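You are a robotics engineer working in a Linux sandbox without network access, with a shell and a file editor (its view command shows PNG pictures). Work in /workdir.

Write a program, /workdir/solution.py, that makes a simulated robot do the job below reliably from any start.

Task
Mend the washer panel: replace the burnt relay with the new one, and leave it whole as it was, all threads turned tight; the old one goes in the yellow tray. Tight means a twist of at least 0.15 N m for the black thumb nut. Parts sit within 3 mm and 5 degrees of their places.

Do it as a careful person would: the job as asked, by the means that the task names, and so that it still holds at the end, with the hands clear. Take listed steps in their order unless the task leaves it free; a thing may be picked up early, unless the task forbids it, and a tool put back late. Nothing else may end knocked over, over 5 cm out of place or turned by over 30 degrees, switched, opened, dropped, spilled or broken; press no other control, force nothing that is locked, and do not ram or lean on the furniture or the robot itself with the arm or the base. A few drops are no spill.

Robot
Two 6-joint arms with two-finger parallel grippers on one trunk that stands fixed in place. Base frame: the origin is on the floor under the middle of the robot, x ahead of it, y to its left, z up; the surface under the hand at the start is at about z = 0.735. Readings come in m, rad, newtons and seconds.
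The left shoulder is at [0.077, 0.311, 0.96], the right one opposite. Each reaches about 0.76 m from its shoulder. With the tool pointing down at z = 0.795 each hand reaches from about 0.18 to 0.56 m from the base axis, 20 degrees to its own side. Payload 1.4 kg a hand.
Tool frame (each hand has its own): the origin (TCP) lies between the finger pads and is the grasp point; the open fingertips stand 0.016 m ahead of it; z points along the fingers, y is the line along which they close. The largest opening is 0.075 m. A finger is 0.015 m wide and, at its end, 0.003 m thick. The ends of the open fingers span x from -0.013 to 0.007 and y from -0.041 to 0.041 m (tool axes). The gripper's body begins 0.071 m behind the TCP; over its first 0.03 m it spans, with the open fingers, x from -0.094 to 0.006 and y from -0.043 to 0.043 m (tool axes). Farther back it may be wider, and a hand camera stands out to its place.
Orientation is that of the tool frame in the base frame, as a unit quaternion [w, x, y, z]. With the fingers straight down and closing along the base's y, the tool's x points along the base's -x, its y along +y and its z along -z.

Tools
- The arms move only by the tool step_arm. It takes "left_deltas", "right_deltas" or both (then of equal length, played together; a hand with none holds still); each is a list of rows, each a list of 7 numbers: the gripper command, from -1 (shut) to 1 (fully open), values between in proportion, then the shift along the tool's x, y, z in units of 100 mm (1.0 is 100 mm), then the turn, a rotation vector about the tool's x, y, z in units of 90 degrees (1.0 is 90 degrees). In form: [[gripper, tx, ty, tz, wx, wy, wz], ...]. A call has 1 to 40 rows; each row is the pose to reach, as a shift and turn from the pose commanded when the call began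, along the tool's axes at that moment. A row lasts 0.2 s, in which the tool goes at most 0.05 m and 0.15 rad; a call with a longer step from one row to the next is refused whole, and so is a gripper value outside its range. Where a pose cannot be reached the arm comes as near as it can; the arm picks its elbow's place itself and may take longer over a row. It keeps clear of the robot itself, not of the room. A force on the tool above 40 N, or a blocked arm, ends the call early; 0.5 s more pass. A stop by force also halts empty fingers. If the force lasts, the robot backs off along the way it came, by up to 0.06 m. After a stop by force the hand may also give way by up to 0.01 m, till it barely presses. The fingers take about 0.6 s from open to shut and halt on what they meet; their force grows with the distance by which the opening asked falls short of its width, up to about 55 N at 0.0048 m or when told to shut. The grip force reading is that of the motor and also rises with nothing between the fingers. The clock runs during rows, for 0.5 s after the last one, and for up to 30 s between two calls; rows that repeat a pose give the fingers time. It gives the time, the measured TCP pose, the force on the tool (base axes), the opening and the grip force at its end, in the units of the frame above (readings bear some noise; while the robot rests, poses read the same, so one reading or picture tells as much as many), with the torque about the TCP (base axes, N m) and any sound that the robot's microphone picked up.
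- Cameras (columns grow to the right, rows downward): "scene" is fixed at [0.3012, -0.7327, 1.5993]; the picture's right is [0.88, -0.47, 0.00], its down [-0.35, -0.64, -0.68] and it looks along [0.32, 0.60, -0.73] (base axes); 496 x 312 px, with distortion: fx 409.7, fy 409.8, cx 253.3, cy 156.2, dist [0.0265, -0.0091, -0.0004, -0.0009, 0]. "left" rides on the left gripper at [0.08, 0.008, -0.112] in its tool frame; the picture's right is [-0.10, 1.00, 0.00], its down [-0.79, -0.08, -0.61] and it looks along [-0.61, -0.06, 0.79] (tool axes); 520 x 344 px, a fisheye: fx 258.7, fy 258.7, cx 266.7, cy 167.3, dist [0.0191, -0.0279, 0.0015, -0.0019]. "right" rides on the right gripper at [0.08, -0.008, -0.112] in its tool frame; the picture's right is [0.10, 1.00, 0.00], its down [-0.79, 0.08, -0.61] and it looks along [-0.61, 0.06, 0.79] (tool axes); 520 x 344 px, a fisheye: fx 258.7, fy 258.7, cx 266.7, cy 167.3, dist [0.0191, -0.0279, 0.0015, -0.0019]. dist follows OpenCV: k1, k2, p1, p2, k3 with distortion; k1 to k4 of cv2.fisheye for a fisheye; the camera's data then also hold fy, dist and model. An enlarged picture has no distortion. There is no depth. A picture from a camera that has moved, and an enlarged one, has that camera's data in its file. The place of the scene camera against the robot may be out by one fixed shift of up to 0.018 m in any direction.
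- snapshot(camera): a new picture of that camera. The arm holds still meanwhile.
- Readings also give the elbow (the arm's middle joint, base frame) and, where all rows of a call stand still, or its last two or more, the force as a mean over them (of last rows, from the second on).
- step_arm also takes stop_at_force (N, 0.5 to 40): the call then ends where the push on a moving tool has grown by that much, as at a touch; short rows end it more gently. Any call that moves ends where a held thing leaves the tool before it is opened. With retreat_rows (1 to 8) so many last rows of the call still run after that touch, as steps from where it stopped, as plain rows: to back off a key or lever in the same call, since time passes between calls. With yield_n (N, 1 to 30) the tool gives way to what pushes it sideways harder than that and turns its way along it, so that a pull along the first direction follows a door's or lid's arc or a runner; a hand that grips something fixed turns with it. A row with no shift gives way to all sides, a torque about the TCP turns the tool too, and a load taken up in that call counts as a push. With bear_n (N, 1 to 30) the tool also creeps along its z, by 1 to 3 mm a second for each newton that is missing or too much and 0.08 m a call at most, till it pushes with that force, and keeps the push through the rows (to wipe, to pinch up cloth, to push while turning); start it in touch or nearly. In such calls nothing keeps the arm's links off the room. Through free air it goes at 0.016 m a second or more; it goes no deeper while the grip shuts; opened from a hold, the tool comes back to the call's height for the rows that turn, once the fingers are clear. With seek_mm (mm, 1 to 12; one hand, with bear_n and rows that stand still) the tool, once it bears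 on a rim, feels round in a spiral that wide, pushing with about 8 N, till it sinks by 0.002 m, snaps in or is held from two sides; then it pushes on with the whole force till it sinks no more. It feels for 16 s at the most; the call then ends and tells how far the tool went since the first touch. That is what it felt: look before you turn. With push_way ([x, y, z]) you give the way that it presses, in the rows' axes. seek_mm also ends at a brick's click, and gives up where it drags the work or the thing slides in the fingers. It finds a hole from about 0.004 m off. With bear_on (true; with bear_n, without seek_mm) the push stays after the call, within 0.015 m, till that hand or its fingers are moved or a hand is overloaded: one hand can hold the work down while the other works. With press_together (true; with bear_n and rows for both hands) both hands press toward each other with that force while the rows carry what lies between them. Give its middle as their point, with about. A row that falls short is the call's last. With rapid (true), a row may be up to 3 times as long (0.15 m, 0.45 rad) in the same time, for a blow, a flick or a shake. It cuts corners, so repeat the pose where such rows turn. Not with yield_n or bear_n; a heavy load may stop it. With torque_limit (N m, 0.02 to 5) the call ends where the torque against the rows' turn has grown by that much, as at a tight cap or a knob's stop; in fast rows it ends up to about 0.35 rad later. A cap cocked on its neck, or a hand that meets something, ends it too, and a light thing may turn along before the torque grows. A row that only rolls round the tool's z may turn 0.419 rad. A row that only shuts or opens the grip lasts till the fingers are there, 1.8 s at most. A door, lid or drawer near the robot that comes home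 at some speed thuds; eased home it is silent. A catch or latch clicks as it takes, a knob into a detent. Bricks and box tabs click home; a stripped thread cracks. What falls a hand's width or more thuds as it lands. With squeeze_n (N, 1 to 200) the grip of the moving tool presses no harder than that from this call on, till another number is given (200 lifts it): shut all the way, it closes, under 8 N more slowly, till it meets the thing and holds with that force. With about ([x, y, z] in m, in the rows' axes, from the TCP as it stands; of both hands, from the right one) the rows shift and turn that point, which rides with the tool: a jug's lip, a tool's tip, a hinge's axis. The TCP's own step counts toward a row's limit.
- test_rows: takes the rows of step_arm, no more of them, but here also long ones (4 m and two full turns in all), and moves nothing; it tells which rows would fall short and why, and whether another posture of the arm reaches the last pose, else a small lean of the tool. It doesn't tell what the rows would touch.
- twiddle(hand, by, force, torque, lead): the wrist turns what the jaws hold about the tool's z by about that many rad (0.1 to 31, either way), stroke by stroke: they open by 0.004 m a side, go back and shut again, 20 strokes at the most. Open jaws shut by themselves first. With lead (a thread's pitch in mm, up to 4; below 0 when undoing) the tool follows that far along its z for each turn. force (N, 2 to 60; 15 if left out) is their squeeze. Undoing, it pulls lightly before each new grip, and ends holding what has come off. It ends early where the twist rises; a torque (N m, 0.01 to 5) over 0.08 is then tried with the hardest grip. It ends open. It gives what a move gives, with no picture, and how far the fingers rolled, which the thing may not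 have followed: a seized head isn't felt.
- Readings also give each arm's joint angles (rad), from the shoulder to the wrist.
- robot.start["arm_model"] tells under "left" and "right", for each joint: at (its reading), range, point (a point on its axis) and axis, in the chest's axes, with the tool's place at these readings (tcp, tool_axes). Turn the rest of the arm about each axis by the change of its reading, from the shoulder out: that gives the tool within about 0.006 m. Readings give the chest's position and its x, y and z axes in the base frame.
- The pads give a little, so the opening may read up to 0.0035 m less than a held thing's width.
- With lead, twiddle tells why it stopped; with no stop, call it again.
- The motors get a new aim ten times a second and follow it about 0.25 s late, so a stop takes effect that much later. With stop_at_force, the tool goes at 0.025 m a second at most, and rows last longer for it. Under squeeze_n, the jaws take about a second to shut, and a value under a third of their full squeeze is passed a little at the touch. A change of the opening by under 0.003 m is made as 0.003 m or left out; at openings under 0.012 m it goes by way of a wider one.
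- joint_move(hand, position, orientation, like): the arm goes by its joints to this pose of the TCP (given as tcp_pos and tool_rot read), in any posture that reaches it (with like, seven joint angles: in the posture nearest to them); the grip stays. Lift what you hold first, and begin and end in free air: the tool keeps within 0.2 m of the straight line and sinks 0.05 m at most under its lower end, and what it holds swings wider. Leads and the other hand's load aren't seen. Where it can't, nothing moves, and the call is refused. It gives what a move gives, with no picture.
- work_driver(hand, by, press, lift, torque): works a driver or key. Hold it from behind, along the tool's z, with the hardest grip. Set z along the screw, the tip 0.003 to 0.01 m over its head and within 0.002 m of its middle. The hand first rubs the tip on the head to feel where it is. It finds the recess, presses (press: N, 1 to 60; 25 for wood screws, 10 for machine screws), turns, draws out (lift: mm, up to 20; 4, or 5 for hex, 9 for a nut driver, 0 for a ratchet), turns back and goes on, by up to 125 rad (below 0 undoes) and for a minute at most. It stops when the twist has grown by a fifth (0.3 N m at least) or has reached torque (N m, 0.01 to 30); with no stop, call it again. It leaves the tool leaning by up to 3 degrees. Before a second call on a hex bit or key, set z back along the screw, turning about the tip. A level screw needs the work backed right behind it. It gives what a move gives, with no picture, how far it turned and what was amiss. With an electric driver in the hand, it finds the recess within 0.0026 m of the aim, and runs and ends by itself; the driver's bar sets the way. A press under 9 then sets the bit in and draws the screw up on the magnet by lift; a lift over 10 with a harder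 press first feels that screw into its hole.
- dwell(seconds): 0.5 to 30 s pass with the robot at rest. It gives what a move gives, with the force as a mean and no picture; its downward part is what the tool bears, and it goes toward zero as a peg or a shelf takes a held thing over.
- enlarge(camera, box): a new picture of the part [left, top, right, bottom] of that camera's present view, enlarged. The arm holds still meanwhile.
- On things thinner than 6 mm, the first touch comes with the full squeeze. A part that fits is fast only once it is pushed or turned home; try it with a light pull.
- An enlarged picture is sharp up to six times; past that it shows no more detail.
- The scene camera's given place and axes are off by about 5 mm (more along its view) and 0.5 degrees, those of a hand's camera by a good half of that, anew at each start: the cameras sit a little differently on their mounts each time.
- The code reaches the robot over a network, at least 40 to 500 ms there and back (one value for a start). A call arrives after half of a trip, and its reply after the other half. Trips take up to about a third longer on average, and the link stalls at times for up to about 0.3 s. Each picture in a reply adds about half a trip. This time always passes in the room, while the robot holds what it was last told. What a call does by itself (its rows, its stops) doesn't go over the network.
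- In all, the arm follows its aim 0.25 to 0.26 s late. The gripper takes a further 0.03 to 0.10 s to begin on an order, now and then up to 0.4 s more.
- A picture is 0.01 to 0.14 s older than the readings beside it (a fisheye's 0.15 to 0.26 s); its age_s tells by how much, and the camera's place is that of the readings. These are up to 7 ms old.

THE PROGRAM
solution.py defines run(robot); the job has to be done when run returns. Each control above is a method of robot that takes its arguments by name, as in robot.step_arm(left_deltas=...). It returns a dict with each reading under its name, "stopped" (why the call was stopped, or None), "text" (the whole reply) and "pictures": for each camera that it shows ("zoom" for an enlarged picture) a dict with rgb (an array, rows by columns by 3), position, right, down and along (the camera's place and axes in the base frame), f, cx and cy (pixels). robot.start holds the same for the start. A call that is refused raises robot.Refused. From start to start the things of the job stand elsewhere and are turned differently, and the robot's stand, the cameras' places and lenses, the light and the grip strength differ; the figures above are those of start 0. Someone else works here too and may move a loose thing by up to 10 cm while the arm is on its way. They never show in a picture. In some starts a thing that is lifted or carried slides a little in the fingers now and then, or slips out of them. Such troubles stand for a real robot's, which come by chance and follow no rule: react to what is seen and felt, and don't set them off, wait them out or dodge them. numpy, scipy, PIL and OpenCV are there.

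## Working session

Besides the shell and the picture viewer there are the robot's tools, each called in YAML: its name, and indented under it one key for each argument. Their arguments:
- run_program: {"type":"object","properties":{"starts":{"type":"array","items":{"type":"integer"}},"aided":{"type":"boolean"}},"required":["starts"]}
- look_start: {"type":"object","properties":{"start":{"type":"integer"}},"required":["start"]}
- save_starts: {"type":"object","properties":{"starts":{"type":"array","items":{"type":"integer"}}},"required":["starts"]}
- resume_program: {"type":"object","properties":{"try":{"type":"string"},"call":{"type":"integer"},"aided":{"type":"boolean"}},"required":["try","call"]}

Start 0 reads:
time_s: 0.0
left_tcp_pos: [0.2619, 0.4603, 0.9872]
left_tool_rot: [-0.01, -0.005, 1.0, -0.002]
left_ft_force: [-0.2, -0.1, -0.4]
left_torque: [-0.02, -0.03, 0.02]
left_opening: 0.075
left_finger_force: 0.1
left_joint angles: [-0.574, 0.098, 0.0, 1.698, 1.363, 1.578, -0.564]
left_elbow: [0.0981, 0.3251, 1.223]
right_tcp_pos: [0.3453, -0.1928, 0.9613]
right_tool_rot: [0.004, -0.004, 1.0, -0.004]
right_ft_force: [0.7, -0.2, 0.0]
right_torque: [-0.01, 0.02, -0.04]
right_opening: 0.075
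right_finger_force: 0.1
right_joint angles: [0.321, 0.283, 0.0, 1.574, 1.279, 1.581, 0.312]
right_elbow: [0.1491, -0.2709, 1.2142]
chest position: [0.0002, 0.0, 0.9598]
chest axes: [[1.0, 0.0, 0.0], [0.0, 1.0, 0.0], [0.0, 0.0, 1.0]]
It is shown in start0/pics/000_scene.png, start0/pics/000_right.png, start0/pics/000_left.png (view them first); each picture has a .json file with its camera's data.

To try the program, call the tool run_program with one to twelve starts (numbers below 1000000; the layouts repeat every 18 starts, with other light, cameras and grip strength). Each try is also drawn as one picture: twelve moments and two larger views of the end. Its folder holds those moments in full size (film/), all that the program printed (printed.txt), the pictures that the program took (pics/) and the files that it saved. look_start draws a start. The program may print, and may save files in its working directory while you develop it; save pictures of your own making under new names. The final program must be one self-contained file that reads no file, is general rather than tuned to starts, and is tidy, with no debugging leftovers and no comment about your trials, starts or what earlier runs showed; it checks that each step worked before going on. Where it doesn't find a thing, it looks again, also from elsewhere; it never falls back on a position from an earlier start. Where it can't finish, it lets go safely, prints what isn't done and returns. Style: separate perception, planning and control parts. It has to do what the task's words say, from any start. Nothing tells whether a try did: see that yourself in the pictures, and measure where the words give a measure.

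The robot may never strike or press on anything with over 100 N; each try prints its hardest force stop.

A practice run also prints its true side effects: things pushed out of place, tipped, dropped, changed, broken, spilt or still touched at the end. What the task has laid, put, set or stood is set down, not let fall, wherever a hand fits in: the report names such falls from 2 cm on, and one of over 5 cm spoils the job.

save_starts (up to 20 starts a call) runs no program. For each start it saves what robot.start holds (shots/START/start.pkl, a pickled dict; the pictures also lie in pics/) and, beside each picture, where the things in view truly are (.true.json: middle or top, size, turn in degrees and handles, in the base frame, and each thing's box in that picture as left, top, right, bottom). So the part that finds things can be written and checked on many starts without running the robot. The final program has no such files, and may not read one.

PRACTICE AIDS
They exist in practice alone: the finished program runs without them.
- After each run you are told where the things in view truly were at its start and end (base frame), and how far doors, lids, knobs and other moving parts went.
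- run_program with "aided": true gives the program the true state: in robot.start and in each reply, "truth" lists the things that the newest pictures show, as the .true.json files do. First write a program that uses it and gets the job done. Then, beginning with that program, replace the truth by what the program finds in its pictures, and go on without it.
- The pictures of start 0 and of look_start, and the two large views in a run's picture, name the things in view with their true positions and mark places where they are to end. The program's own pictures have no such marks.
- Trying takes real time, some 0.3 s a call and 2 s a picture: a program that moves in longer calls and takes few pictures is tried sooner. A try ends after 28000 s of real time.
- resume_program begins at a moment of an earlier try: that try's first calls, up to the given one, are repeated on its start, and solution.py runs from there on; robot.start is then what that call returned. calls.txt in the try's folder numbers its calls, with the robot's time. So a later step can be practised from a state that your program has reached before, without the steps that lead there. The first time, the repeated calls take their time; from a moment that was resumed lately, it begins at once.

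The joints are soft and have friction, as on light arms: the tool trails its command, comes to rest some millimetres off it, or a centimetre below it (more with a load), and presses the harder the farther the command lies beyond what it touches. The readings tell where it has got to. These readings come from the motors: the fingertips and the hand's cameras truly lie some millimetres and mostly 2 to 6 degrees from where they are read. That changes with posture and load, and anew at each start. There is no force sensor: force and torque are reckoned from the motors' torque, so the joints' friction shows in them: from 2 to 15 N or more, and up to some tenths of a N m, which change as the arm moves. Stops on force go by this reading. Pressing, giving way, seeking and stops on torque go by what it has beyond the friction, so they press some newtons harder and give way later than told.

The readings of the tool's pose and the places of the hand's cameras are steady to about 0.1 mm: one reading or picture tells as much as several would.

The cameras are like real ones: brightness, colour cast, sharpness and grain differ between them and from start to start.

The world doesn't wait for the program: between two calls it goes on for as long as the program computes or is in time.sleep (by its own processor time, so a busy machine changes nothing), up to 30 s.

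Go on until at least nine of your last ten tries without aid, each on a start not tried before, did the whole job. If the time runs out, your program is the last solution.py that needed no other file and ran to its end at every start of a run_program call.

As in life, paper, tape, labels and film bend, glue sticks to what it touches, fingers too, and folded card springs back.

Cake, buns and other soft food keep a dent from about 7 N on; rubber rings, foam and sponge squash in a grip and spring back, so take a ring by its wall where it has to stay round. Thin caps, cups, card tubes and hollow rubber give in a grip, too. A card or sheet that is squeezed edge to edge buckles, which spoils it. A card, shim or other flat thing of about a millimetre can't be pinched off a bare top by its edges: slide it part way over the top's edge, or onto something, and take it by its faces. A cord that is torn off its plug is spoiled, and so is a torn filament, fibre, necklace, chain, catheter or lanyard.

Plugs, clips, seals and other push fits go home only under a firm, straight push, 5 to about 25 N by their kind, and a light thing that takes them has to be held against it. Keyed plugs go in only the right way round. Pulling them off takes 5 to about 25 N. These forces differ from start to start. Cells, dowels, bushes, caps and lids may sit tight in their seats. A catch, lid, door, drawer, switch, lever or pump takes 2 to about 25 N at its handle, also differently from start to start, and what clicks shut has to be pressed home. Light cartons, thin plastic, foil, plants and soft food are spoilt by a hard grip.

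```bash
cd /workdir; ls -laR . | head -50; cat start0/pics/*.json; nproc; free -g; python3 -V
```

```text
.:
total 16
drwxr-xr-x  4 agent agent 4096 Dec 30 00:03 .
drwxr-xr-x 22 root  root  4096 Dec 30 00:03 ..
drwxr-xr-x  2 agent agent 4096 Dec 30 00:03 pics
drwxr-xr-x  3 agent agent 4096 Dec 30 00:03 start0

./pics:
total 8
drwxr-xr-x 2 agent agent 4096 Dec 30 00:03 .
drwxr-xr-x 4 agent agent 4096 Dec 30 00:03 ..

./start0:
total 12
drwxr-xr-x 3 agent agent 4096 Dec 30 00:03 .
drwxr-xr-x 4 agent agent 4096 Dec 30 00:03 ..
drwxr-xr-x 2 agent agent 4096 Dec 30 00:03 pics

./start0/pics:
total 728
drwxr-xr-x 2 agent agent   4096 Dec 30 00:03 .
drwxr-xr-x 3 agent agent   4096 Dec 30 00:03 ..
-rw-r--r-- 1 agent agent    275 Jan  1  1970 000_left.json
-rw-r--r-- 1 agent agent 250858 Jan  1  1970 000_left.png
-rw-r--r-- 1 agent agent    275 Jan  1  1970 000_right.json
-rw-r--r-- 1 agent agent 225873 Jan  1  1970 000_right.png
-rw-r--r-- 1 agent agent    279 Jan  1  1970 000_scene.json
-rw-r--r-- 1 agent agent 238389 Jan  1  1970 000_scene.png
{"position": [0.1839, 0.468, 1.1003], "right": [0.0878, 0.9962, -0.0048], "down": [0.7991, -0.0676, 0.5974], "along": [0.5948, -0.0563, -0.8019], "f": 258.7, "cx": 266.7, "cy": 167.3, "fy": 258.7, "dist": [0.0191, -0.0279, 0.0015, -0.0019], "model": "fisheye", "age_s": 0.16}{"position": [0.2644, -0.2008, 1.0723], "right": [-0.1053, 0.9944, -0.009], "down": [0.7815, 0.0883, 0.6176], "along": [0.615, 0.0581, -0.7864], "f": 258.7, "cx": 266.7, "cy": 167.3, "fy": 258.7, "dist": [0.0191, -0.0279, 0.0015, -0.0019], "model": "fisheye", "age_s": 0.202}{"position": [0.3012, -0.7327, 1.5993], "right": [0.8801, -0.4747, 0.0], "down": [-0.3463, -0.6421, -0.6839], "along": [0.3246, 0.6019, -0.7296], "f": 409.7, "cx": 253.3, "cy": 156.2, "fy": 409.8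, "dist": [0.0265, -0.0091, -0.0004, -0.0009, 0], "model": "radial", "age_s": 0.042}2
               total        used        free      shared  buff/cache   available
Mem:               3           0           3           0           0           3
Swap:              0           0           0
Python 3.13.15
```

View /workdir/start0/pics/000_scene.png

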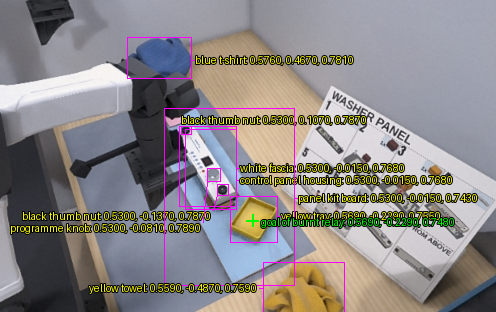

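View /workdir/start0/pics/000_right.png

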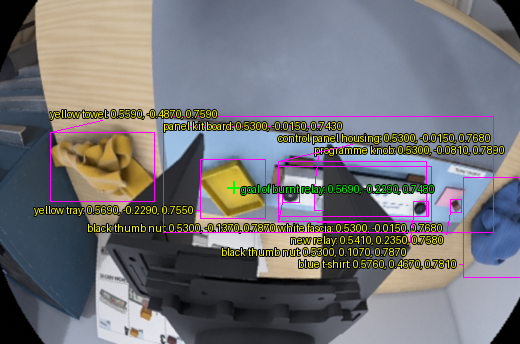

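View /workdir/start0/pics/000_left.png

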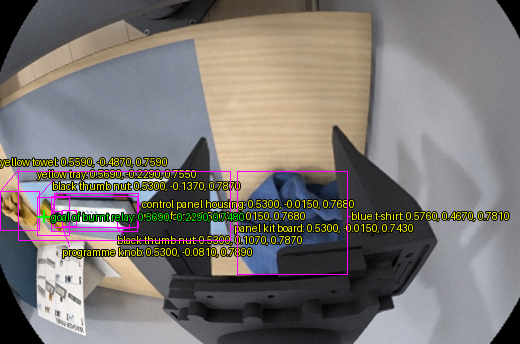

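save_starts:
  starts: [0,1,2,3,4,5,6,7,8,9,10,11,12,13,14,15,16,17]

```text
shots/0: start.pkl, pics/000_scene.true.json, pics/000_right.true.json, pics/000_left.true.json
shots/1: start.pkl, pics/000_scene.true.json, pics/000_right.true.json, pics/000_left.true.json
shots/2: start.pkl, pics/000_scene.true.json, pics/000_right.true.json, pics/000_left.true.json
shots/3: start.pkl, pics/000_scene.true.json, pics/000_right.true.json, pics/000_left.true.json
shots/4: start.pkl, pics/000_scene.true.json, pics/000_right.true.json, pics/000_left.true.json
shots/5: start.pkl, pics/000_scene.true.json, pics/000_right.true.json, pics/000_left.true.json
shots/6: start.pkl, pics/000_scene.true.json, pics/000_right.true.json, pics/000_left.true.json
shots/7: start.pkl, pics/000_scene.true.json, pics/000_right.true.json, pics/000_left.true.json
shots/8: start.pkl, pics/000_scene.true.json, pics/000_right.true.json, pics/000_left.true.json
shots/9: start.pkl, pics/000_scene.true.json, pics/000_right.true.json, pics/000_left.true.json
shots/10: start.pkl, pics/000_scene.true.json, pics/000_right.true.json, pics/000_left.true.json
shots/11: start.pkl, pics/000_scene.true.json, pics/000_right.true.json, pics/000_left.true.json
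shots/12: start.pkl, pics/000_scene.true.json, pics/000_right.true.json, pics/000_left.true.json
shots/13: start.pkl, pics/000_scene.true.json, pics/000_right.true.json, pics/000_left.true.json
shots/14: start.pkl, pics/000_scene.true.json, pics/000_right.true.json, pics/000_left.true.json
shots/15: start.pkl, pics/000_scene.true.json, pics/000_right.true.json, pics/000_left.true.json
shots/16: start.pkl, pics/000_scene.true.json, pics/000_right.true.json, pics/000_left.true.json
shots/17: start.pkl, pics/000_scene.true.json, pics/000_right.true.json, pics/000_left.true.json
```

```bash
cd /workdir; ls shots/0 shots/0/pics; cat shots/0/pics/*.true.json; python3 -c "
import pickle
d=pickle.load(open('shots/0/start.pkl','rb'))
for k,v in d.items():
    if k=='pictures':
        for c,p in v.items():
            print(c,{kk:(vv.shape if kk=='rgb' else vv) for kk,vv in p.items()})
    else: print(k,repr(v))
"; pip list 2>/dev/null
```

```text
shots/0:
pics
start.pkl

shots/0/pics:
000_left.json
000_left.png
000_left.true.json
000_right.json
000_right.png
000_right.true.json
000_scene.json
000_scene.png
000_scene.true.json
{"time_s": 0.0, "things": [{"name": "white fascia", "centre": [0.53, -0.015, 0.768], "size": [0.27, 0.058, 0.024], "yaw": -90.0, "tilt": 0, "foot_top_z": [0.756, 0.78], "box": [51, 196, 137, 231]}, {"name": "new relay", "centre": [0.541, 0.235, 0.758], "size": [0.021, 0.016, 0.017], "yaw": 57.0, "tilt": 0, "foot_top_z": [0.75, 0.767]}, {"name": "black thumb nut", "centre": [0.53, 0.107, 0.787], "size": [0.025, 0.025, 0.014], "yaw": -90.0, "tilt": 0, "foot_top_z": [0.78, 0.794], "box": [117, 216, 129, 228]}, {"name": "black thumb nut", "centre": [0.53, -0.137, 0.787], "size": [0.025, 0.025, 0.014], "yaw": -90.0, "tilt": 0, "foot_top_z": [0.78, 0.794], "box":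 [52, 211, 61, 221]}, {"name": "programme knob", "centre": [0.53, -0.081, 0.789], "size": [0.032, 0.032, 0.018], "yaw": -90.0, "tilt": 0, "foot_top_z": [0.78, 0.798], "box": [62, 210, 76, 226]}, {"name": "scrap", "top": [0.569, -0.229, 0.748], "size": [0.094, 0.074], "yaw": 34.0}, {"name": "yellow tray", "centre": [0.569, -0.229, 0.755], "size": [0.1, 0.08, 0.022], "yaw": 34.0, "tilt": 0, "foot_top_z": [0.744, 0.766], "box": [37, 197, 69, 235]}, {"name": "control panel housing", "centre": [0.53, -0.015, 0.768], "size": [0.27, 0.058, 0.048], "yaw": -90.0, "tilt": 0, "foot_top_z": [0.744, 0.792], "box": [54, 193, 138, 227]}, {"name": "panel kit board", "centre": [0.53, -0.015, 0.743], "size": [0.67, 0.16, 0.017], "yaw": -90.0, "tilt": 0, "foot_top_z": [0.735, 0.752], "box": [18, 171, 230, 240]}, {"name": "blue t-shirt", "centre": [0.576, 0.467, 0.781], "corners": [[0.481, 0.547, 0.74], [0.459, 0.421, 0.745], [0.662, 0.379, 0.803], [0.678, 0.562, 0.75]], "top_z": 0.876, "own_corners": [[0.619, 0.565, 0.737], [0.6, 0.533, 0.736], [0.536, 0.564, 0.766], [0.55, 0.563, 0.739]], "lies_open": 0.12, "neck": [0.555, 0.408, 0.814], "box": [237, 171, 347, 274]}, {"name": "yellow towel", "centre": [0.559, -0.487, 0.759], "corners": [[0.599, -0.372, 0.742], [0.489, -0.42, 0.749], [0.542, -0.63, 0.753], [0.591, -0.637, 0.748]], "top_z": 0.811, "own_corners": [[0.577, -0.403, 0.738], [0.633, -0.493, 0.74], [0.591, -0.637, 0.748], [0.582, -0.422, 0.775]], "lies_open": 0.24, "box": [0, 191, 39, 230]}]}{"time_s": 0.0, "things": [{"name": "white fascia", "centre": [0.53, -0.015, 0.768], "size": [0.27, 0.058, 0.024], "yaw": -90.0, "tilt": 0, "foot_top_z": [0.756, 0.78], "box": [278, 166, 431, 221]}, {"name": "new relay", "centre": [0.541, 0.235, 0.758], "size": [0.021, 0.016, 0.017], "yaw": 57.0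, "tilt": 0, "foot_top_z": [0.75, 0.767], "box": [450, 199, 461, 212]}, {"name": "black thumb nut", "centre": [0.53, 0.107, 0.787], "size": [0.025, 0.025, 0.014], "yaw": -90.0, "tilt": 0, "foot_top_z": [0.78, 0.794], "box": [413, 201, 428, 216]}, {"name": "black thumb nut", "centre": [0.53, -0.137, 0.787], "size": [0.025, 0.025, 0.014], "yaw": -90.0, "tilt": 0, "foot_top_z": [0.78, 0.794], "box": [282, 187, 299, 202]}, {"name": "programme knob", "centre": [0.53, -0.081, 0.789], "size": [0.032, 0.032, 0.018], "yaw": -90.0, "tilt": 0, "foot_top_z": [0.78, 0.798], "box": [314, 188, 323, 210]}, {"name": "scrap", "top": [0.569, -0.229, 0.748], "size": [0.094, 0.074], "yaw": 34.0}, {"name": "yellow tray", "centre": [0.569, -0.229, 0.755], "size": [0.1, 0.08, 0.022], "yaw": 34.0, "tilt": 0, "foot_top_z": [0.744, 0.766], "box": [200, 159, 265, 218]}, {"name": "control panel housing", "centre": [0.53, -0.015, 0.768], "size": [0.27, 0.058, 0.048], "yaw": -90.0, "tilt": 0, "foot_top_z": [0.744, 0.792], "box": [278, 161, 426, 216]}, {"name": "panel kit board", "centre": [0.53, -0.015, 0.743], "size": [0.67, 0.16, 0.017], "yaw": -90.0, "tilt": 0, "foot_top_z": [0.735, 0.752], "box": [163, 116, 493, 232]}, {"name": "blue t-shirt", "centre": [0.576, 0.467, 0.781], "corners": [[0.481, 0.547, 0.74], [0.459, 0.421, 0.745], [0.662, 0.379, 0.803], [0.678, 0.562, 0.75]], "top_z": 0.876, "own_corners": [[0.619, 0.565, 0.737], [0.6, 0.533, 0.736], [0.536, 0.564, 0.766], [0.55, 0.563, 0.739]], "lies_open": 0.12, "neck": [0.555, 0.408, 0.814], "box": [463, 177, 534, 277]}, {"name": "yellow towel", "centre": [0.559, -0.487, 0.759], "corners": [[0.599, -0.372, 0.742], [0.489, -0.42, 0.749], [0.542, -0.63, 0.753], [0.591, -0.637, 0.748]], "top_z": 0.811, "own_corners": [[0.577, -0.403, 0.738], [0.633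, -0.493, 0.74], [0.591, -0.637, 0.748], [0.582, -0.422, 0.775]], "lies_open": 0.24, "box": [50, 132, 154, 201]}]}{"time_s": 0.0, "things": [{"name": "white fascia", "centre": [0.53, -0.015, 0.768], "size": [0.27, 0.058, 0.024], "yaw": -90.0, "tilt": 0, "foot_top_z": [0.756, 0.78], "box": [179, 126, 236, 206]}, {"name": "new relay", "centre": [0.541, 0.235, 0.758], "size": [0.021, 0.016, 0.017], "yaw": 57.0, "tilt": 0, "foot_top_z": [0.75, 0.767]}, {"name": "black thumb nut", "centre": [0.53, 0.107, 0.787], "size": [0.025, 0.025, 0.014], "yaw": -90.0, "tilt": 0, "foot_top_z": [0.78, 0.794], "box": [181, 126, 191, 134]}, {"name": "black thumb nut", "centre": [0.53, -0.137, 0.787], "size": [0.025, 0.025, 0.014], "yaw": -90.0, "tilt": 0, "foot_top_z": [0.78, 0.794], "box": [217, 184, 228, 195]}, {"name": "programme knob", "centre": [0.53, -0.081, 0.789], "size": [0.032, 0.032, 0.018], "yaw": -90.0, "tilt": 0, "foot_top_z": [0.78, 0.798], "box": [207, 168, 220, 181]}, {"name": "scrap", "top": [0.569, -0.229, 0.748], "size": [0.094, 0.074], "yaw": 34.0}, {"name": "yellow tray", "centre": [0.569, -0.229, 0.755], "size": [0.1, 0.08, 0.022], "yaw": 34.0, "tilt": 0, "foot_top_z": [0.744, 0.766], "box": [230, 196, 277, 242]}, {"name": "control panel housing", "centre": [0.53, -0.015, 0.768], "size": [0.27, 0.058, 0.048], "yaw": -90.0, "tilt": 0, "foot_top_z": [0.744, 0.792], "box": [185, 129, 236, 209]}, {"name": "panel kit board", "centre": [0.53, -0.015, 0.743], "size": [0.67, 0.16, 0.017], "yaw": -90.0, "tilt": 0, "foot_top_z": [0.735, 0.752], "box": [164, 108, 294, 285]}, {"name": "blue t-shirt", "centre": [0.576, 0.467, 0.781], "corners": [[0.481, 0.547, 0.74], [0.459, 0.421, 0.745], [0.662, 0.379, 0.803], [0.678, 0.562, 0.75]], "top_z": 0.876, "own_corners": [[0.619, 0.565,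 0.737], [0.6, 0.533, 0.736], [0.536, 0.564, 0.766], [0.55, 0.563, 0.739]], "lies_open": 0.12, "neck": [0.555, 0.408, 0.814], "box": [127, 37, 191, 78]}, {"name": "yellow towel", "centre": [0.559, -0.487, 0.759], "corners": [[0.599, -0.372, 0.742], [0.489, -0.42, 0.749], [0.542, -0.63, 0.753], [0.591, -0.637, 0.748]], "top_z": 0.811, "own_corners": [[0.577, -0.403, 0.738], [0.633, -0.493, 0.74], [0.591, -0.637, 0.748], [0.582, -0.422, 0.775]], "lies_open": 0.24, "box": [263, 262, 344, 314]}]}stopped None
text 'time_s: 0.0\nleft_tcp_pos: [0.2619, 0.4603, 0.9872]\nleft_tool_rot: [-0.01, -0.005, 1.0, -0.002]\nleft_ft_force: [-0.2, -0.1, -0.4]\nleft_torque: [-0.02, -0.03, 0.02]\nleft_opening: 0.075\nleft_finger_force: 0.1\nleft_joint angles: [-0.574, 0.098, 0.0, 1.698, 1.363, 1.578, -0.564]\nleft_elbow: [0.0981, 0.3251, 1.223]\nright_tcp_pos: [0.3453, -0.1928, 0.9613]\nright_tool_rot: [0.004, -0.004, 1.0, -0.004]\nright_ft_force: [0.7, -0.2, 0.0]\nright_torque: [-0.01, 0.02, -0.04]\nright_opening: 0.075\nright_finger_force: 0.1\nright_joint angles: [0.321, 0.283, 0.0, 1.574, 1.279, 1.581, 0.312]\nright_elbow: [0.1491, -0.2709, 1.2142]\nchest position: [0.0002, 0.0, 0.9598]\nchest axes: [[1.0, 0.0, 0.0], [0.0, 1.0, 0.0], [0.0, 0.0, 1.0]]'
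time_s 0.0
left_tcp_pos [0.2619, 0.4603, 0.9872]
left_tool_rot [-0.01, -0.005, 1.0, -0.002]
left_ft_force [-0.2, -0.1, -0.4]
left_torque [-0.02, -0.03, 0.02]
left_opening 0.075
left_finger_force 0.1
left_joint angles [-0.574, 0.098, 0.0, 1.698, 1.363, 1.578, -0.564]
left_elbow [0.0981, 0.3251, 1.223]
right_tcp_pos [0.3453, -0.1928, 0.9613]
right_tool_rot [0.004, -0.004, 1.0, -0.004]
right_ft_force [0.7, -0.2, 0.0]
right_torque [-0.01, 0.02, -0.04]
right_opening 0.075
right_finger_force 0.1
right_joint angles [0.321, 0.283, 0.0, 1.574, 1.279, 1.581, 0.312]
right_elbow [0.1491, -0.2709, 1.2142]
chest position [0.0002, 0.0, 0.9598]
chest axes [[1.0, 0.0, 0.0], [0.0, 1.0, 0.0], [0.0, 0.0, 1.0]]
scene {'position': array([ 0.3012, -0.7327,  1.5993]), 'right': array([ 0.8801, -0.4747,  0.    ]), 'down': array([-0.3463, -0.6421, -0.6839]), 'along': array([ 0.3246,  0.6019, -0.7296]), 'f': 409.7, 'cx': 253.3, 'cy': 156.2, 'fy': 409.8, 'dist': array([ 0.0265, -0.0091, -0.0004, -0.0009,  0.    ]), 'model': 'radial', 'age_s': 0.042, 'rgb': (312, 496, 3)}
right {'position': array([ 0.2644, -0.2008,  1.0723]), 'right': array([-0.1053,  0.9944, -0.009 ]), 'down': array([0.7815, 0.0883, 0.6176]), 'along': array([ 0.615 ,  0.0581, -0.7864]), 'f': 258.7, 'cx': 266.7, 'cy': 167.3, 'fy': 258.7, 'dist': array([ 0.0191, -0.0279,  0.0015, -0.0019]), 'model': 'fisheye', 'age_s': 0.202, 'rgb': (344, 520, 3)}
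left {'position': array([0.1839, 0.468 , 1.1003]), 'right': array([ 0.0878,  0.9962, -0.0048]), 'down': array([ 0.7991, -0.0676,  0.5974]), 'along': array([ 0.5948, -0.0563, -0.8019]), 'f': 258.7, 'cx': 266.7, 'cy': 167.3, 'fy': 258.7, 'dist': array([ 0.0191, -0.0279,  0.0015, -0.0019]), 'model': 'fisheye', 'age_s': 0.16, 'rgb': (344, 520, 3)}
arm_model {'left': {'at': [-0.57439, 0.09756, 0.00017, 1.69803, 1.3638, 1.57848, -0.56426], 'range': [[-2.58309, 3.01942], [-1.53589, 2.05949], [0.0, 0.0], [0.03491, 3.05433], [-1.53589, 1.53589], [0.03491, 3.10669], [-2.05949, 2.05949]], 'point': [[0.06, 0.3, -0.0409], [0.0768, 0.3108, 0.0], [0.0768, 0.3108, 0.0], [0.0984, 0.3248, 0.2627], [0.3101, 0.4618, 0.2666], [0.3422, 0.4826, 0.1919], [0.3083, 0.461, 0.1574]], 'axis': [[0.0, 0.0, -1.0], [-0.5433, 0.8395, 0.0], [0.0, 0.0, 0.0], [-0.5433, 0.8395, 0.0], [-0.5433, 0.8395, 0.0], [0.8394, 0.5432, -0.0178], [0.0191, 0.0032, 0.9998]], 'slides': [False, False, False, False, False, False, False], 'tcp': [0.2618, 0.4602, 0.0272], 'tool_axes': [[-0.9998, -0.01, 0.0192], [-0.0101, 0.9999, -0.003], [-0.0191, -0.0032, -0.9998]]}, 'right': {'at': [0.32062, 0.28222, 0.0, 1.57516, 1.27968, 1.58127, 0.31206], 'range': [[-2.58309, 3.01942], [-1.53589, 2.05949], [0.0, 0.0], [0.03491, 3.05433], [-1.53589, 1.53589], [0.03491, 3.10669], [-2.05949, 2.05949]], 'point': [[0.06, -0.3, -0.0409], [0.079, -0.2937, 0.0], [0.079, -0.2937, 0.0], [0.1488, -0.2705, 0.2536], [0.3879, -0.1911, 0.2419], [0.4257, -0.1786, 0.168], [0.3885, -0.1913, 0.1326]], 'axis': [[0.0, 0.0, 1.0], [-0.3151, 0.9491, 0.0], [0.0, 0.0, 0.0], [-0.3151, 0.9491, 0.0], [-0.3151, 0.9491, 0.0], [-0.9491, -0.3151, -0.0045], [0.0075, -0.0084, -0.9999]], 'slides': [False, False, False, False, False, False, False], 'tcp': [0.3455, -0.1928, 0.0012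], 'tool_axes': [[-0.9999, -0.0085, -0.0075], [-0.0084, 0.9999, -0.0085], [0.0075, -0.0084, -0.9999]]}}
```

```bash
cd /workdir; cat > /tmp/a.py <<'E'
import json,pickle,numpy as np,cv2
for s in range(18):
    t=json.load(open(f'shots/{s}/pics/000_scene.true.json'))['things']
    d=pickle.load(open(f'shots/{s}/start.pkl','rb'))
    print(s, d['left_tcp_pos'], d['right_tcp_pos'], d['chest position'], d['pictures']['scene']['position'], d['pictures']['scene']['rgb'].shape, d['pictures']['left']['rgb'].shape, d['pictures']['left']['f'])
    for x in t:
        print('    ',x['name'],x.get('centre',x.get('top')),x.get('size'),x.get('yaw'))
ims=[cv2.resize(cv2.imread(f'shots/{s}/pics/000_scene.png'),(496,312)) for s in range(18)]
cv2.imwrite('/tmp/m1.png',np.vstack([np.hstack(ims[i*3:i*3+3]) for i in range(3)]))
cv2.imwrite('/tmp/m2.png',np.vstack([np.hstack(ims[i*3:i*3+3]) for i in range(3,6)]))
E
python3 /tmp/a.py
```

```text
0 [0.2619, 0.4603, 0.9872] [0.3453, -0.1928, 0.9613] [0.0002, 0.0, 0.9598] [ 0.3012 -0.7327  1.5993] (312, 496, 3) (344, 520, 3) 258.7
     white fascia [0.53, -0.015, 0.768] [0.27, 0.058, 0.024] -90.0
     new relay [0.541, 0.235, 0.758] [0.021, 0.016, 0.017] 57.0
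     black thumb nut [0.53, 0.107, 0.787] [0.025, 0.025, 0.014] -90.0
     black thumb nut [0.53, -0.137, 0.787] [0.025, 0.025, 0.014] -90.0
     programme knob [0.53, -0.081, 0.789] [0.032, 0.032, 0.018] -90.0
     scrap [0.569, -0.229, 0.748] [0.094, 0.074] 34.0
     yellow tray [0.569, -0.229, 0.755] [0.1, 0.08, 0.022] 34.0
     control panel housing [0.53, -0.015, 0.768] [0.27, 0.058, 0.048] -90.0
     panel kit board [0.53, -0.015, 0.743] [0.67, 0.16, 0.017] -90.0
     blue t-shirt [0.576, 0.467, 0.781] None None
     yellow towel [0.559, -0.487, 0.759] None None
1 [0.3583, 0.2476, 0.961] [0.318, -0.0988, 0.9621] [0.0002, 0.0001, 0.9599] [0.2571 0.1996 1.7643] (312, 496, 3) (344, 520, 3) 258.7
     white fascia [0.53, 0.085, 0.768] [0.27, 0.058, 0.024] -90.0
     new relay [0.477, 0.386, 0.752] [0.021, 0.016, 0.017] -54.0
     black thumb nut [0.53, 0.207, 0.787] [0.025, 0.025, 0.014] -90.0
     black thumb nut [0.53, -0.037, 0.787] [0.025, 0.025, 0.014] -90.0
     programme knob [0.53, 0.019, 0.789] [0.032, 0.032, 0.018] -90.0
     scrap [0.53, -0.17, 0.748] [0.094, 0.074] -90.0
     yellow tray [0.53, -0.17, 0.755] [0.1, 0.08, 0.022] -90.0
     control panel housing [0.53, 0.085, 0.768] [0.27, 0.058, 0.048] -90.0
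     panel kit board [0.53, 0.085, 0.743] [0.67, 0.16, 0.017] -90.0
     yellow towel [0.559, -0.387, 0.759] None None
     blue t-shirt [0.576, 0.567, 0.781] None None
2 [0.3092, 0.1345, 1.0008] [0.3492, -0.1828, 0.9616] [-0.0002, 0.0001, 0.9601] [ 0.0557 -0.8601  1.1832] (312, 496, 3) (344, 520, 3) 258.7
     white fascia [0.48, -0.065, 0.768] [0.27, 0.058, 0.024] -90.0
     new relay [0.441, 0.206, 0.752] [0.021, 0.016, 0.017] 112.0
     black thumb nut [0.48, 0.057, 0.787] [0.025, 0.025, 0.014] -90.0
     black thumb nut [0.48, -0.187, 0.787] [0.025, 0.025, 0.014] -90.0
     programme knob [0.48, -0.131, 0.789] [0.032, 0.032, 0.018] -90.0
     scrap [0.464, -0.276, 0.748] [0.094, 0.074] 70.0
     yellow tray [0.464, -0.276, 0.755] [0.1, 0.08, 0.022] 70.0
     control panel housing [0.48, -0.065, 0.768] [0.27, 0.058, 0.048] -90.0
     panel kit board [0.48, -0.065, 0.743] [0.67, 0.16, 0.017] -90.0
     blue t-shirt [0.526, 0.417, 0.781] None None
     yellow towel [0.509, -0.537, 0.759] None None
3 [0.2623, 0.4595, 0.9796] [0.2923, -0.1573, 0.9838] [-0.0001, 0.0, 0.9602] [-0.007   0.1712  2.1687] (312, 496, 3) (344, 520, 3) 258.7
     white fascia [0.53, -0.015, 0.768] [0.27, 0.058, 0.024] -90.0
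     new relay [0.437, 0.226, 0.743] [0.021, 0.016, 0.017] 67.0
     black thumb nut [0.53, 0.107, 0.787] [0.025, 0.025, 0.014] -90.0
     black thumb nut [0.53, -0.137, 0.787] [0.025, 0.025, 0.014] -90.0
     programme knob [0.53, -0.081, 0.789] [0.032, 0.032, 0.018] -90.0
     scrap [0.559, -0.227, 0.748] [0.094, 0.074] 121.0
     control panel housing [0.53, -0.015, 0.768] [0.27, 0.058, 0.048] -90.0
     yellow tray [0.559, -0.227, 0.755] [0.1, 0.08, 0.022] 121.0
     panel kit board [0.53, -0.015, 0.743] [0.67, 0.16, 0.017] -90.0
     blue t-shirt [0.576, 0.467, 0.781] None None
4 [0.3169, 0.2372, 0.9605] [0.2675, -0.0576, 0.9606] [-0.0001, -0.0001, 0.9601] [ 0.226  -0.4954  1.6249] (312, 496, 3) (344, 520, 3) 258.7
     white fascia [0.48, 0.085, 0.768] [0.27, 0.058, 0.024] -90.0
     new relay [0.404, 0.365, 0.752] [0.021, 0.016, 0.017] -145.0
     black thumb nut [0.48, 0.207, 0.787] [0.025, 0.025, 0.014] -90.0
     black thumb nut [0.48, -0.037, 0.787] [0.025, 0.025, 0.014] -90.0
     programme knob [0.48, 0.019, 0.789] [0.032, 0.032, 0.018] -90.0
     scrap [0.48, -0.17, 0.748] [0.094, 0.074] -90.0
     control panel housing [0.48, 0.085, 0.768] [0.27, 0.058, 0.048] -90.0
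     panel kit board [0.48, 0.085, 0.743] [0.67, 0.16, 0.017] -90.0
     yellow tray [0.48, -0.17, 0.755] [0.1, 0.08, 0.022] -90.0
     blue t-shirt [0.526, 0.567, 0.781] None None
5 [0.3037, 0.1336, 0.9602] [0.3592, -0.2129, 0.9613] [0.0001, 0.0001, 0.96] [ 0.2979 -0.9362  1.4212] (312, 496, 3) (344, 520, 3) 258.7
     white fascia [0.53, -0.065, 0.768] [0.27, 0.058, 0.024] -90.0
     new relay [0.484, 0.254, 0.752] [0.021, 0.016, 0.017] -125.0
     black thumb nut [0.53, 0.057, 0.787] [0.025, 0.025, 0.014] -90.0
     black thumb nut [0.53, -0.187, 0.787] [0.025, 0.025, 0.014] -90.0
     programme knob [0.53, -0.131, 0.789] [0.032, 0.032, 0.018] -90.0
     scrap [0.53, -0.32, 0.748] [0.094, 0.074] -90.0
     yellow tray [0.53, -0.32, 0.755] [0.1, 0.08, 0.022] -90.0
     control panel housing [0.53, -0.065, 0.768] [0.27, 0.058, 0.048] -90.0
     panel kit board [0.53, -0.065, 0.743] [0.67, 0.16, 0.017] -90.0
     yellow towel [0.559, -0.537, 0.759] None None
     blue t-shirt [0.576, 0.417, 0.781] None None
6 [0.3197, 0.0943, 0.9618] [0.3015, -0.5456, 0.9611] [-0.0001, -0.0, 0.9601] [ 0.2006 -0.3312  1.7631] (312, 496, 3) (344, 520, 3) 258.7
     white fascia [0.48, -0.065, 0.768] [0.27, 0.058, 0.024] -90.0
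     new relay [0.495, 0.252, 0.752] [0.021, 0.016, 0.017] 178.0
     black thumb nut [0.48, 0.057, 0.787] [0.025, 0.025, 0.014] -90.0
     black thumb nut [0.48, -0.187, 0.787] [0.025, 0.025, 0.014] -90.0
     programme knob [0.48, -0.131, 0.789] [0.032, 0.032, 0.018] -90.0
     scrap [0.48, -0.32, 0.748] [0.094, 0.074] -90.0
     yellow towel [0.509, -0.537, 0.759] None None
     control panel housing [0.48, -0.065, 0.768] [0.27, 0.058, 0.048] -90.0
     panel kit board [0.48, -0.065, 0.743] [0.67, 0.16, 0.017] -90.0
     yellow tray [0.48, -0.32, 0.755] [0.1, 0.08, 0.022] -90.0
     insulating tape [0.6, -0.79, 0.969] [0.062, 0.062, 0.019] 0.0
     blue t-shirt [0.526, 0.417, 0.781] None None
     insulating tape [0.6, -0.87, 0.969] [0.062, 0.062, 0.019] 0.0
7 [0.2763, 0.4365, 0.9567] [0.2843, -0.1741, 1.0119] [-0.0001, 0.0001, 0.9599] [-0.0078  0.312   1.6842] (312, 496, 3) (344, 520, 3) 258.7
     white fascia [0.48, -0.065, 0.768] [0.27, 0.058, 0.024] -90.0
     new relay [0.512, 0.205, 0.752] [0.021, 0.016, 0.017] 0.0
     black thumb nut [0.48, 0.057, 0.787] [0.025, 0.025, 0.014] -90.0
     black thumb nut [0.48, -0.187, 0.787] [0.025, 0.025, 0.014] -90.0
     programme knob [0.48, -0.131, 0.789] [0.032, 0.032, 0.018] -90.0
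     scrap [0.48, -0.32, 0.748] [0.094, 0.074] -90.0
     blue t-shirt [0.526, 0.417, 0.781] None None
     control panel housing [0.48, -0.065, 0.768] [0.27, 0.058, 0.048] -90.0
     panel kit board [0.48, -0.065, 0.743] [0.67, 0.16, 0.017] -90.0
     yellow tray [0.48, -0.32, 0.755] [0.1, 0.08, 0.022] -90.0
8 [0.3005, 0.1468, 0.9603] [0.2794, -0.4362, 0.9599] [-0.0001, -0.0001, 0.9599] [ 0.0965 -0.7483  1.3818] (312, 496, 3) (344, 520, 3) 258.7
     white fascia [0.48, 0.035, 0.768] [0.27, 0.058, 0.024] -90.0
     new relay [0.475, 0.36, 0.752] [0.021, 0.016, 0.017] -125.0
     black thumb nut [0.48, 0.157, 0.787] [0.025, 0.025, 0.014] -90.0
     black thumb nut [0.48, -0.087, 0.787] [0.025, 0.025, 0.014] -90.0
     programme knob [0.48, -0.031, 0.789] [0.032, 0.032, 0.018] -90.0
     scrap [0.501, -0.181, 0.748] [0.094, 0.074] 95.0
     control panel housing [0.48, 0.035, 0.768] [0.27, 0.058, 0.048] -90.0
     panel kit board [0.48, 0.035, 0.743] [0.67, 0.16, 0.017] -90.0
     yellow towel [0.509, -0.437, 0.759] None None
     yellow tray [0.501, -0.181, 0.755] [0.1, 0.08, 0.022] 95.0
     insulating tape [0.6, -0.69, 0.969] [0.062, 0.062, 0.019] 0.0
9 [0.2661, 0.4544, 0.9987] [0.2997, -0.1486, 0.9603] [0.0, -0.0001, 0.9601] [ 0.1414 -0.8214  1.8871] (312, 496, 3) (344, 520, 3) 258.7
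     white fascia [0.48, -0.015, 0.768] [0.27, 0.058, 0.024] -90.0
     new relay [0.43, 0.197, 0.752] [0.021, 0.016, 0.017] -21.0
     black thumb nut [0.48, 0.107, 0.787] [0.025, 0.025, 0.014] -90.0
     black thumb nut [0.48, -0.137, 0.787] [0.025, 0.025, 0.014] -90.0
     programme knob [0.48, -0.081, 0.789] [0.032, 0.032, 0.018] -90.0
     scrap [0.48, -0.27, 0.748] [0.094, 0.074] -90.0
     yellow tray [0.48, -0.27, 0.755] [0.1, 0.08, 0.022] -90.0
     control panel housing [0.48, -0.015, 0.768] [0.27, 0.058, 0.048] -90.0
     panel kit board [0.48, -0.015, 0.743] [0.67, 0.16, 0.017] -90.0
     blue t-shirt [0.526, 0.467, 0.781] None None
     yellow towel [0.509, -0.487, 0.759] None None
10 [0.3199, 0.235, 1.0221] [0.3179, -0.0996, 0.9618] [0.0001, 0.0, 0.96] [ 0.2642 -0.2356  1.7607] (312, 496, 3) (344, 520, 3) 258.7
     white fascia [0.53, 0.085, 0.768] [0.27, 0.058, 0.024] -90.0
     new relay [0.48, 0.356, 0.752] [0.021, 0.016, 0.017] 45.0
     black thumb nut [0.53, 0.207, 0.787] [0.025, 0.025, 0.014] -90.0
     black thumb nut [0.53, -0.037, 0.787] [0.025, 0.025, 0.014] -90.0
     programme knob [0.53, 0.019, 0.789] [0.032, 0.032, 0.018] -90.0
     scrap [0.526, -0.127, 0.748] [0.094, 0.074] -71.0
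     yellow tray [0.526, -0.127, 0.755] [0.1, 0.08, 0.022] -71.0
     control panel housing [0.53, 0.085, 0.768] [0.27, 0.058, 0.048] -90.0
     panel kit board [0.53, 0.085, 0.743] [0.67, 0.16, 0.017] -90.0
     yellow towel [0.559, -0.387, 0.759] None None
11 [0.3146, 0.1092, 0.9615] [0.2636, -0.4609, 0.9968] [0.0001, 0.0002, 0.96] [ 0.3015 -0.7738  1.5338] (312, 496, 3) (344, 520, 3) 258.7
     white fascia [0.53, -0.015, 0.768] [0.27, 0.058, 0.024] -90.0
     new relay [0.432, 0.278, 0.743] [0.021, 0.016, 0.017] -107.0
     black thumb nut [0.53, 0.107, 0.787] [0.025, 0.025, 0.014] -90.0
     black thumb nut [0.53, -0.137, 0.787] [0.025, 0.025, 0.014] -90.0
     programme knob [0.53, -0.081, 0.789] [0.032, 0.032, 0.018] -90.0
     scrap [0.546, -0.233, 0.748] [0.094, 0.074] -74.0
     control panel housing [0.53, -0.015, 0.768] [0.27, 0.058, 0.048] -90.0
     panel kit board [0.53, -0.015, 0.743] [0.67, 0.16, 0.017] -90.0
     yellow towel [0.559, -0.487, 0.759] None None
     yellow tray [0.546, -0.233, 0.755] [0.1, 0.08, 0.022] -74.0
12 [0.2623, 0.4582, 1.0148] [0.259, -0.4631, 0.96] [-0.0003, 0.0001, 0.96] [ 0.1473 -0.6759  1.6299] (312, 496, 3) (344, 520, 3) 258.7
     white fascia [0.48, -0.015, 0.768] [0.27, 0.058, 0.024] -90.0
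     new relay [0.385, 0.229, 0.743] [0.021, 0.016, 0.017] 75.0
     black thumb nut [0.48, 0.107, 0.787] [0.025, 0.025, 0.014] -90.0
     black thumb nut [0.48, -0.137, 0.787] [0.025, 0.025, 0.014] -90.0
     programme knob [0.48, -0.081, 0.789] [0.032, 0.032, 0.018] -90.0
     scrap [0.458, -0.234, 0.748] [0.094, 0.074] 23.0
     yellow towel [0.509, -0.487, 0.759] None None
     blue t-shirt [0.526, 0.467, 0.781] None None
     yellow tray [0.458, -0.234, 0.755] [0.1, 0.08, 0.022] 23.0
     insulating tape [0.6, -0.74, 0.969] [0.062, 0.062, 0.019] 0.0
13 [0.3529, 0.1786, 0.9615] [0.2602, -0.4618, 0.9597] [-0.0, 0.0001, 0.96] [ 0.3097 -0.6177  1.6505] (312, 496, 3) (344, 520, 3) 258.7
     white fascia [0.53, -0.015, 0.768] [0.27, 0.058, 0.024] -90.0
     new relay [0.481, 0.233, 0.752] [0.021, 0.016, 0.017] -97.0
     black thumb nut [0.53, 0.107, 0.787] [0.025, 0.025, 0.014] -90.0
     black thumb nut [0.53, -0.137, 0.787] [0.025, 0.025, 0.014] -90.0
     programme knob [0.53, -0.081, 0.789] [0.032, 0.032, 0.018] -90.0
     scrap [0.528, -0.221, 0.748] [0.094, 0.074] 10.0
     control panel housing [0.53, -0.015, 0.768] [0.27, 0.058, 0.048] -90.0
     panel kit board [0.53, -0.015, 0.743] [0.67, 0.16, 0.017] -90.0
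     yellow towel [0.559, -0.487, 0.759] None None
     blue t-shirt [0.576, 0.467, 0.781] None None
     yellow tray [0.528, -0.221, 0.755] [0.1, 0.08, 0.022] 10.0
14 [0.35, 0.1794, 0.9616] [0.3093, -0.1222, 0.9615] [0.0001, -0.0, 0.9599] [ 0.2957 -0.9066  1.2434] (312, 496, 3) (344, 520, 3) 258.7
     white fascia [0.48, 0.035, 0.768] [0.27, 0.058, 0.024] -90.0
     new relay [0.503, 0.323, 0.752] [0.021, 0.016, 0.017] -29.0
     black thumb nut [0.48, 0.157, 0.787] [0.025, 0.025, 0.014] -90.0
     black thumb nut [0.48, -0.087, 0.787] [0.025, 0.025, 0.014] -90.0
     programme knob [0.48, -0.031, 0.789] [0.032, 0.032, 0.018] -90.0
     scrap [0.455, -0.177, 0.748] [0.094, 0.074] 126.0
     yellow tray [0.455, -0.177, 0.755] [0.1, 0.08, 0.022] 126.0
     control panel housing [0.48, 0.035, 0.768] [0.27, 0.058, 0.048] -90.0
     panel kit board [0.48, 0.035, 0.743] [0.67, 0.16, 0.017] -90.0
     yellow towel [0.509, -0.437, 0.759] None None
     blue t-shirt [0.526, 0.517, 0.781] None None
15 [0.2782, 0.4379, 0.9589] [0.3373, -0.2043, 0.9609] [0.0, -0.0001, 0.96] [ 0.2576 -0.8212  1.3762] (312, 496, 3) (344, 520, 3) 258.7
     white fascia [0.48, -0.065, 0.768] [0.27, 0.058, 0.024] -90.0
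     new relay [0.49, 0.225, 0.752] [0.021, 0.016, 0.017] 12.0
     black thumb nut [0.48, 0.057, 0.787] [0.025, 0.025, 0.014] -90.0
     black thumb nut [0.48, -0.187, 0.787] [0.025, 0.025, 0.014] -90.0
     programme knob [0.48, -0.131, 0.789] [0.032, 0.032, 0.018] -90.0
     scrap [0.48, -0.32, 0.748] [0.094, 0.074] -90.0
     yellow tray [0.48, -0.32, 0.755] [0.1, 0.08, 0.022] -90.0
     control panel housing [0.48, -0.065, 0.768] [0.27, 0.058, 0.048] -90.0
     panel kit board [0.48, -0.065, 0.743] [0.67, 0.16, 0.017] -90.0
     blue t-shirt [0.526, 0.417, 0.781] None None
     yellow towel [0.509, -0.537, 0.759] None None
     control panel leaflet [0.759, -0.301, 0.868] [0.42, 0.193, 0.265] -85.0
16 [0.2464, 0.4784, 1.0161] [0.3118, -0.1126, 0.9614] [0.0, -0.0001, 0.96] [0.1251 0.0968 1.8026] (312, 496, 3) (344, 520, 3) 258.7
     white fascia [0.48, 0.035, 0.768] [0.27, 0.058, 0.024] -90.0
     new relay [0.467, 0.314, 0.752] [0.021, 0.016, 0.017] -174.0
     black thumb nut [0.48, 0.157, 0.787] [0.025, 0.025, 0.014] -90.0
     black thumb nut [0.48, -0.087, 0.787] [0.025, 0.025, 0.014] -90.0
     programme knob [0.48, -0.031, 0.789] [0.032, 0.032, 0.018] -90.0
     scrap [0.48, -0.22, 0.748] [0.094, 0.074] -90.0
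     yellow tray [0.48, -0.22, 0.755] [0.1, 0.08, 0.022] -90.0
     control panel housing [0.48, 0.035, 0.768] [0.27, 0.058, 0.048] -90.0
     panel kit board [0.48, 0.035, 0.743] [0.67, 0.16, 0.017] -90.0
     blue t-shirt [0.526, 0.517, 0.781] None None
     yellow towel [0.509, -0.437, 0.759] None None
17 [0.2633, 0.457, 0.959] [0.2597, -0.4666, 0.9591] [-0.0001, 0.0001, 0.9599] [ 0.193  -0.2884  1.7659] (312, 496, 3) (344, 520, 3) 258.7
     white fascia [0.48, -0.015, 0.768] [0.27, 0.058, 0.024] -90.0
     new relay [0.367, 0.245, 0.743] [0.021, 0.016, 0.017] 18.0
     black thumb nut [0.48, 0.107, 0.787] [0.025, 0.025, 0.014] -90.0
     black thumb nut [0.48, -0.137, 0.787] [0.025, 0.025, 0.014] -90.0
     programme knob [0.48, -0.081, 0.789] [0.032, 0.032, 0.018] -90.0
     scrap [0.48, -0.27, 0.748] [0.094, 0.074] -90.0
     yellow towel [0.509, -0.487, 0.759] None None
     blue t-shirt [0.526, 0.467, 0.781] None None
     yellow tray [0.48, -0.27, 0.755] [0.1, 0.08, 0.022] -90.0
     insulating tape [0.6, -0.74, 0.969] [0.062, 0.062, 0.019] 0.0
```

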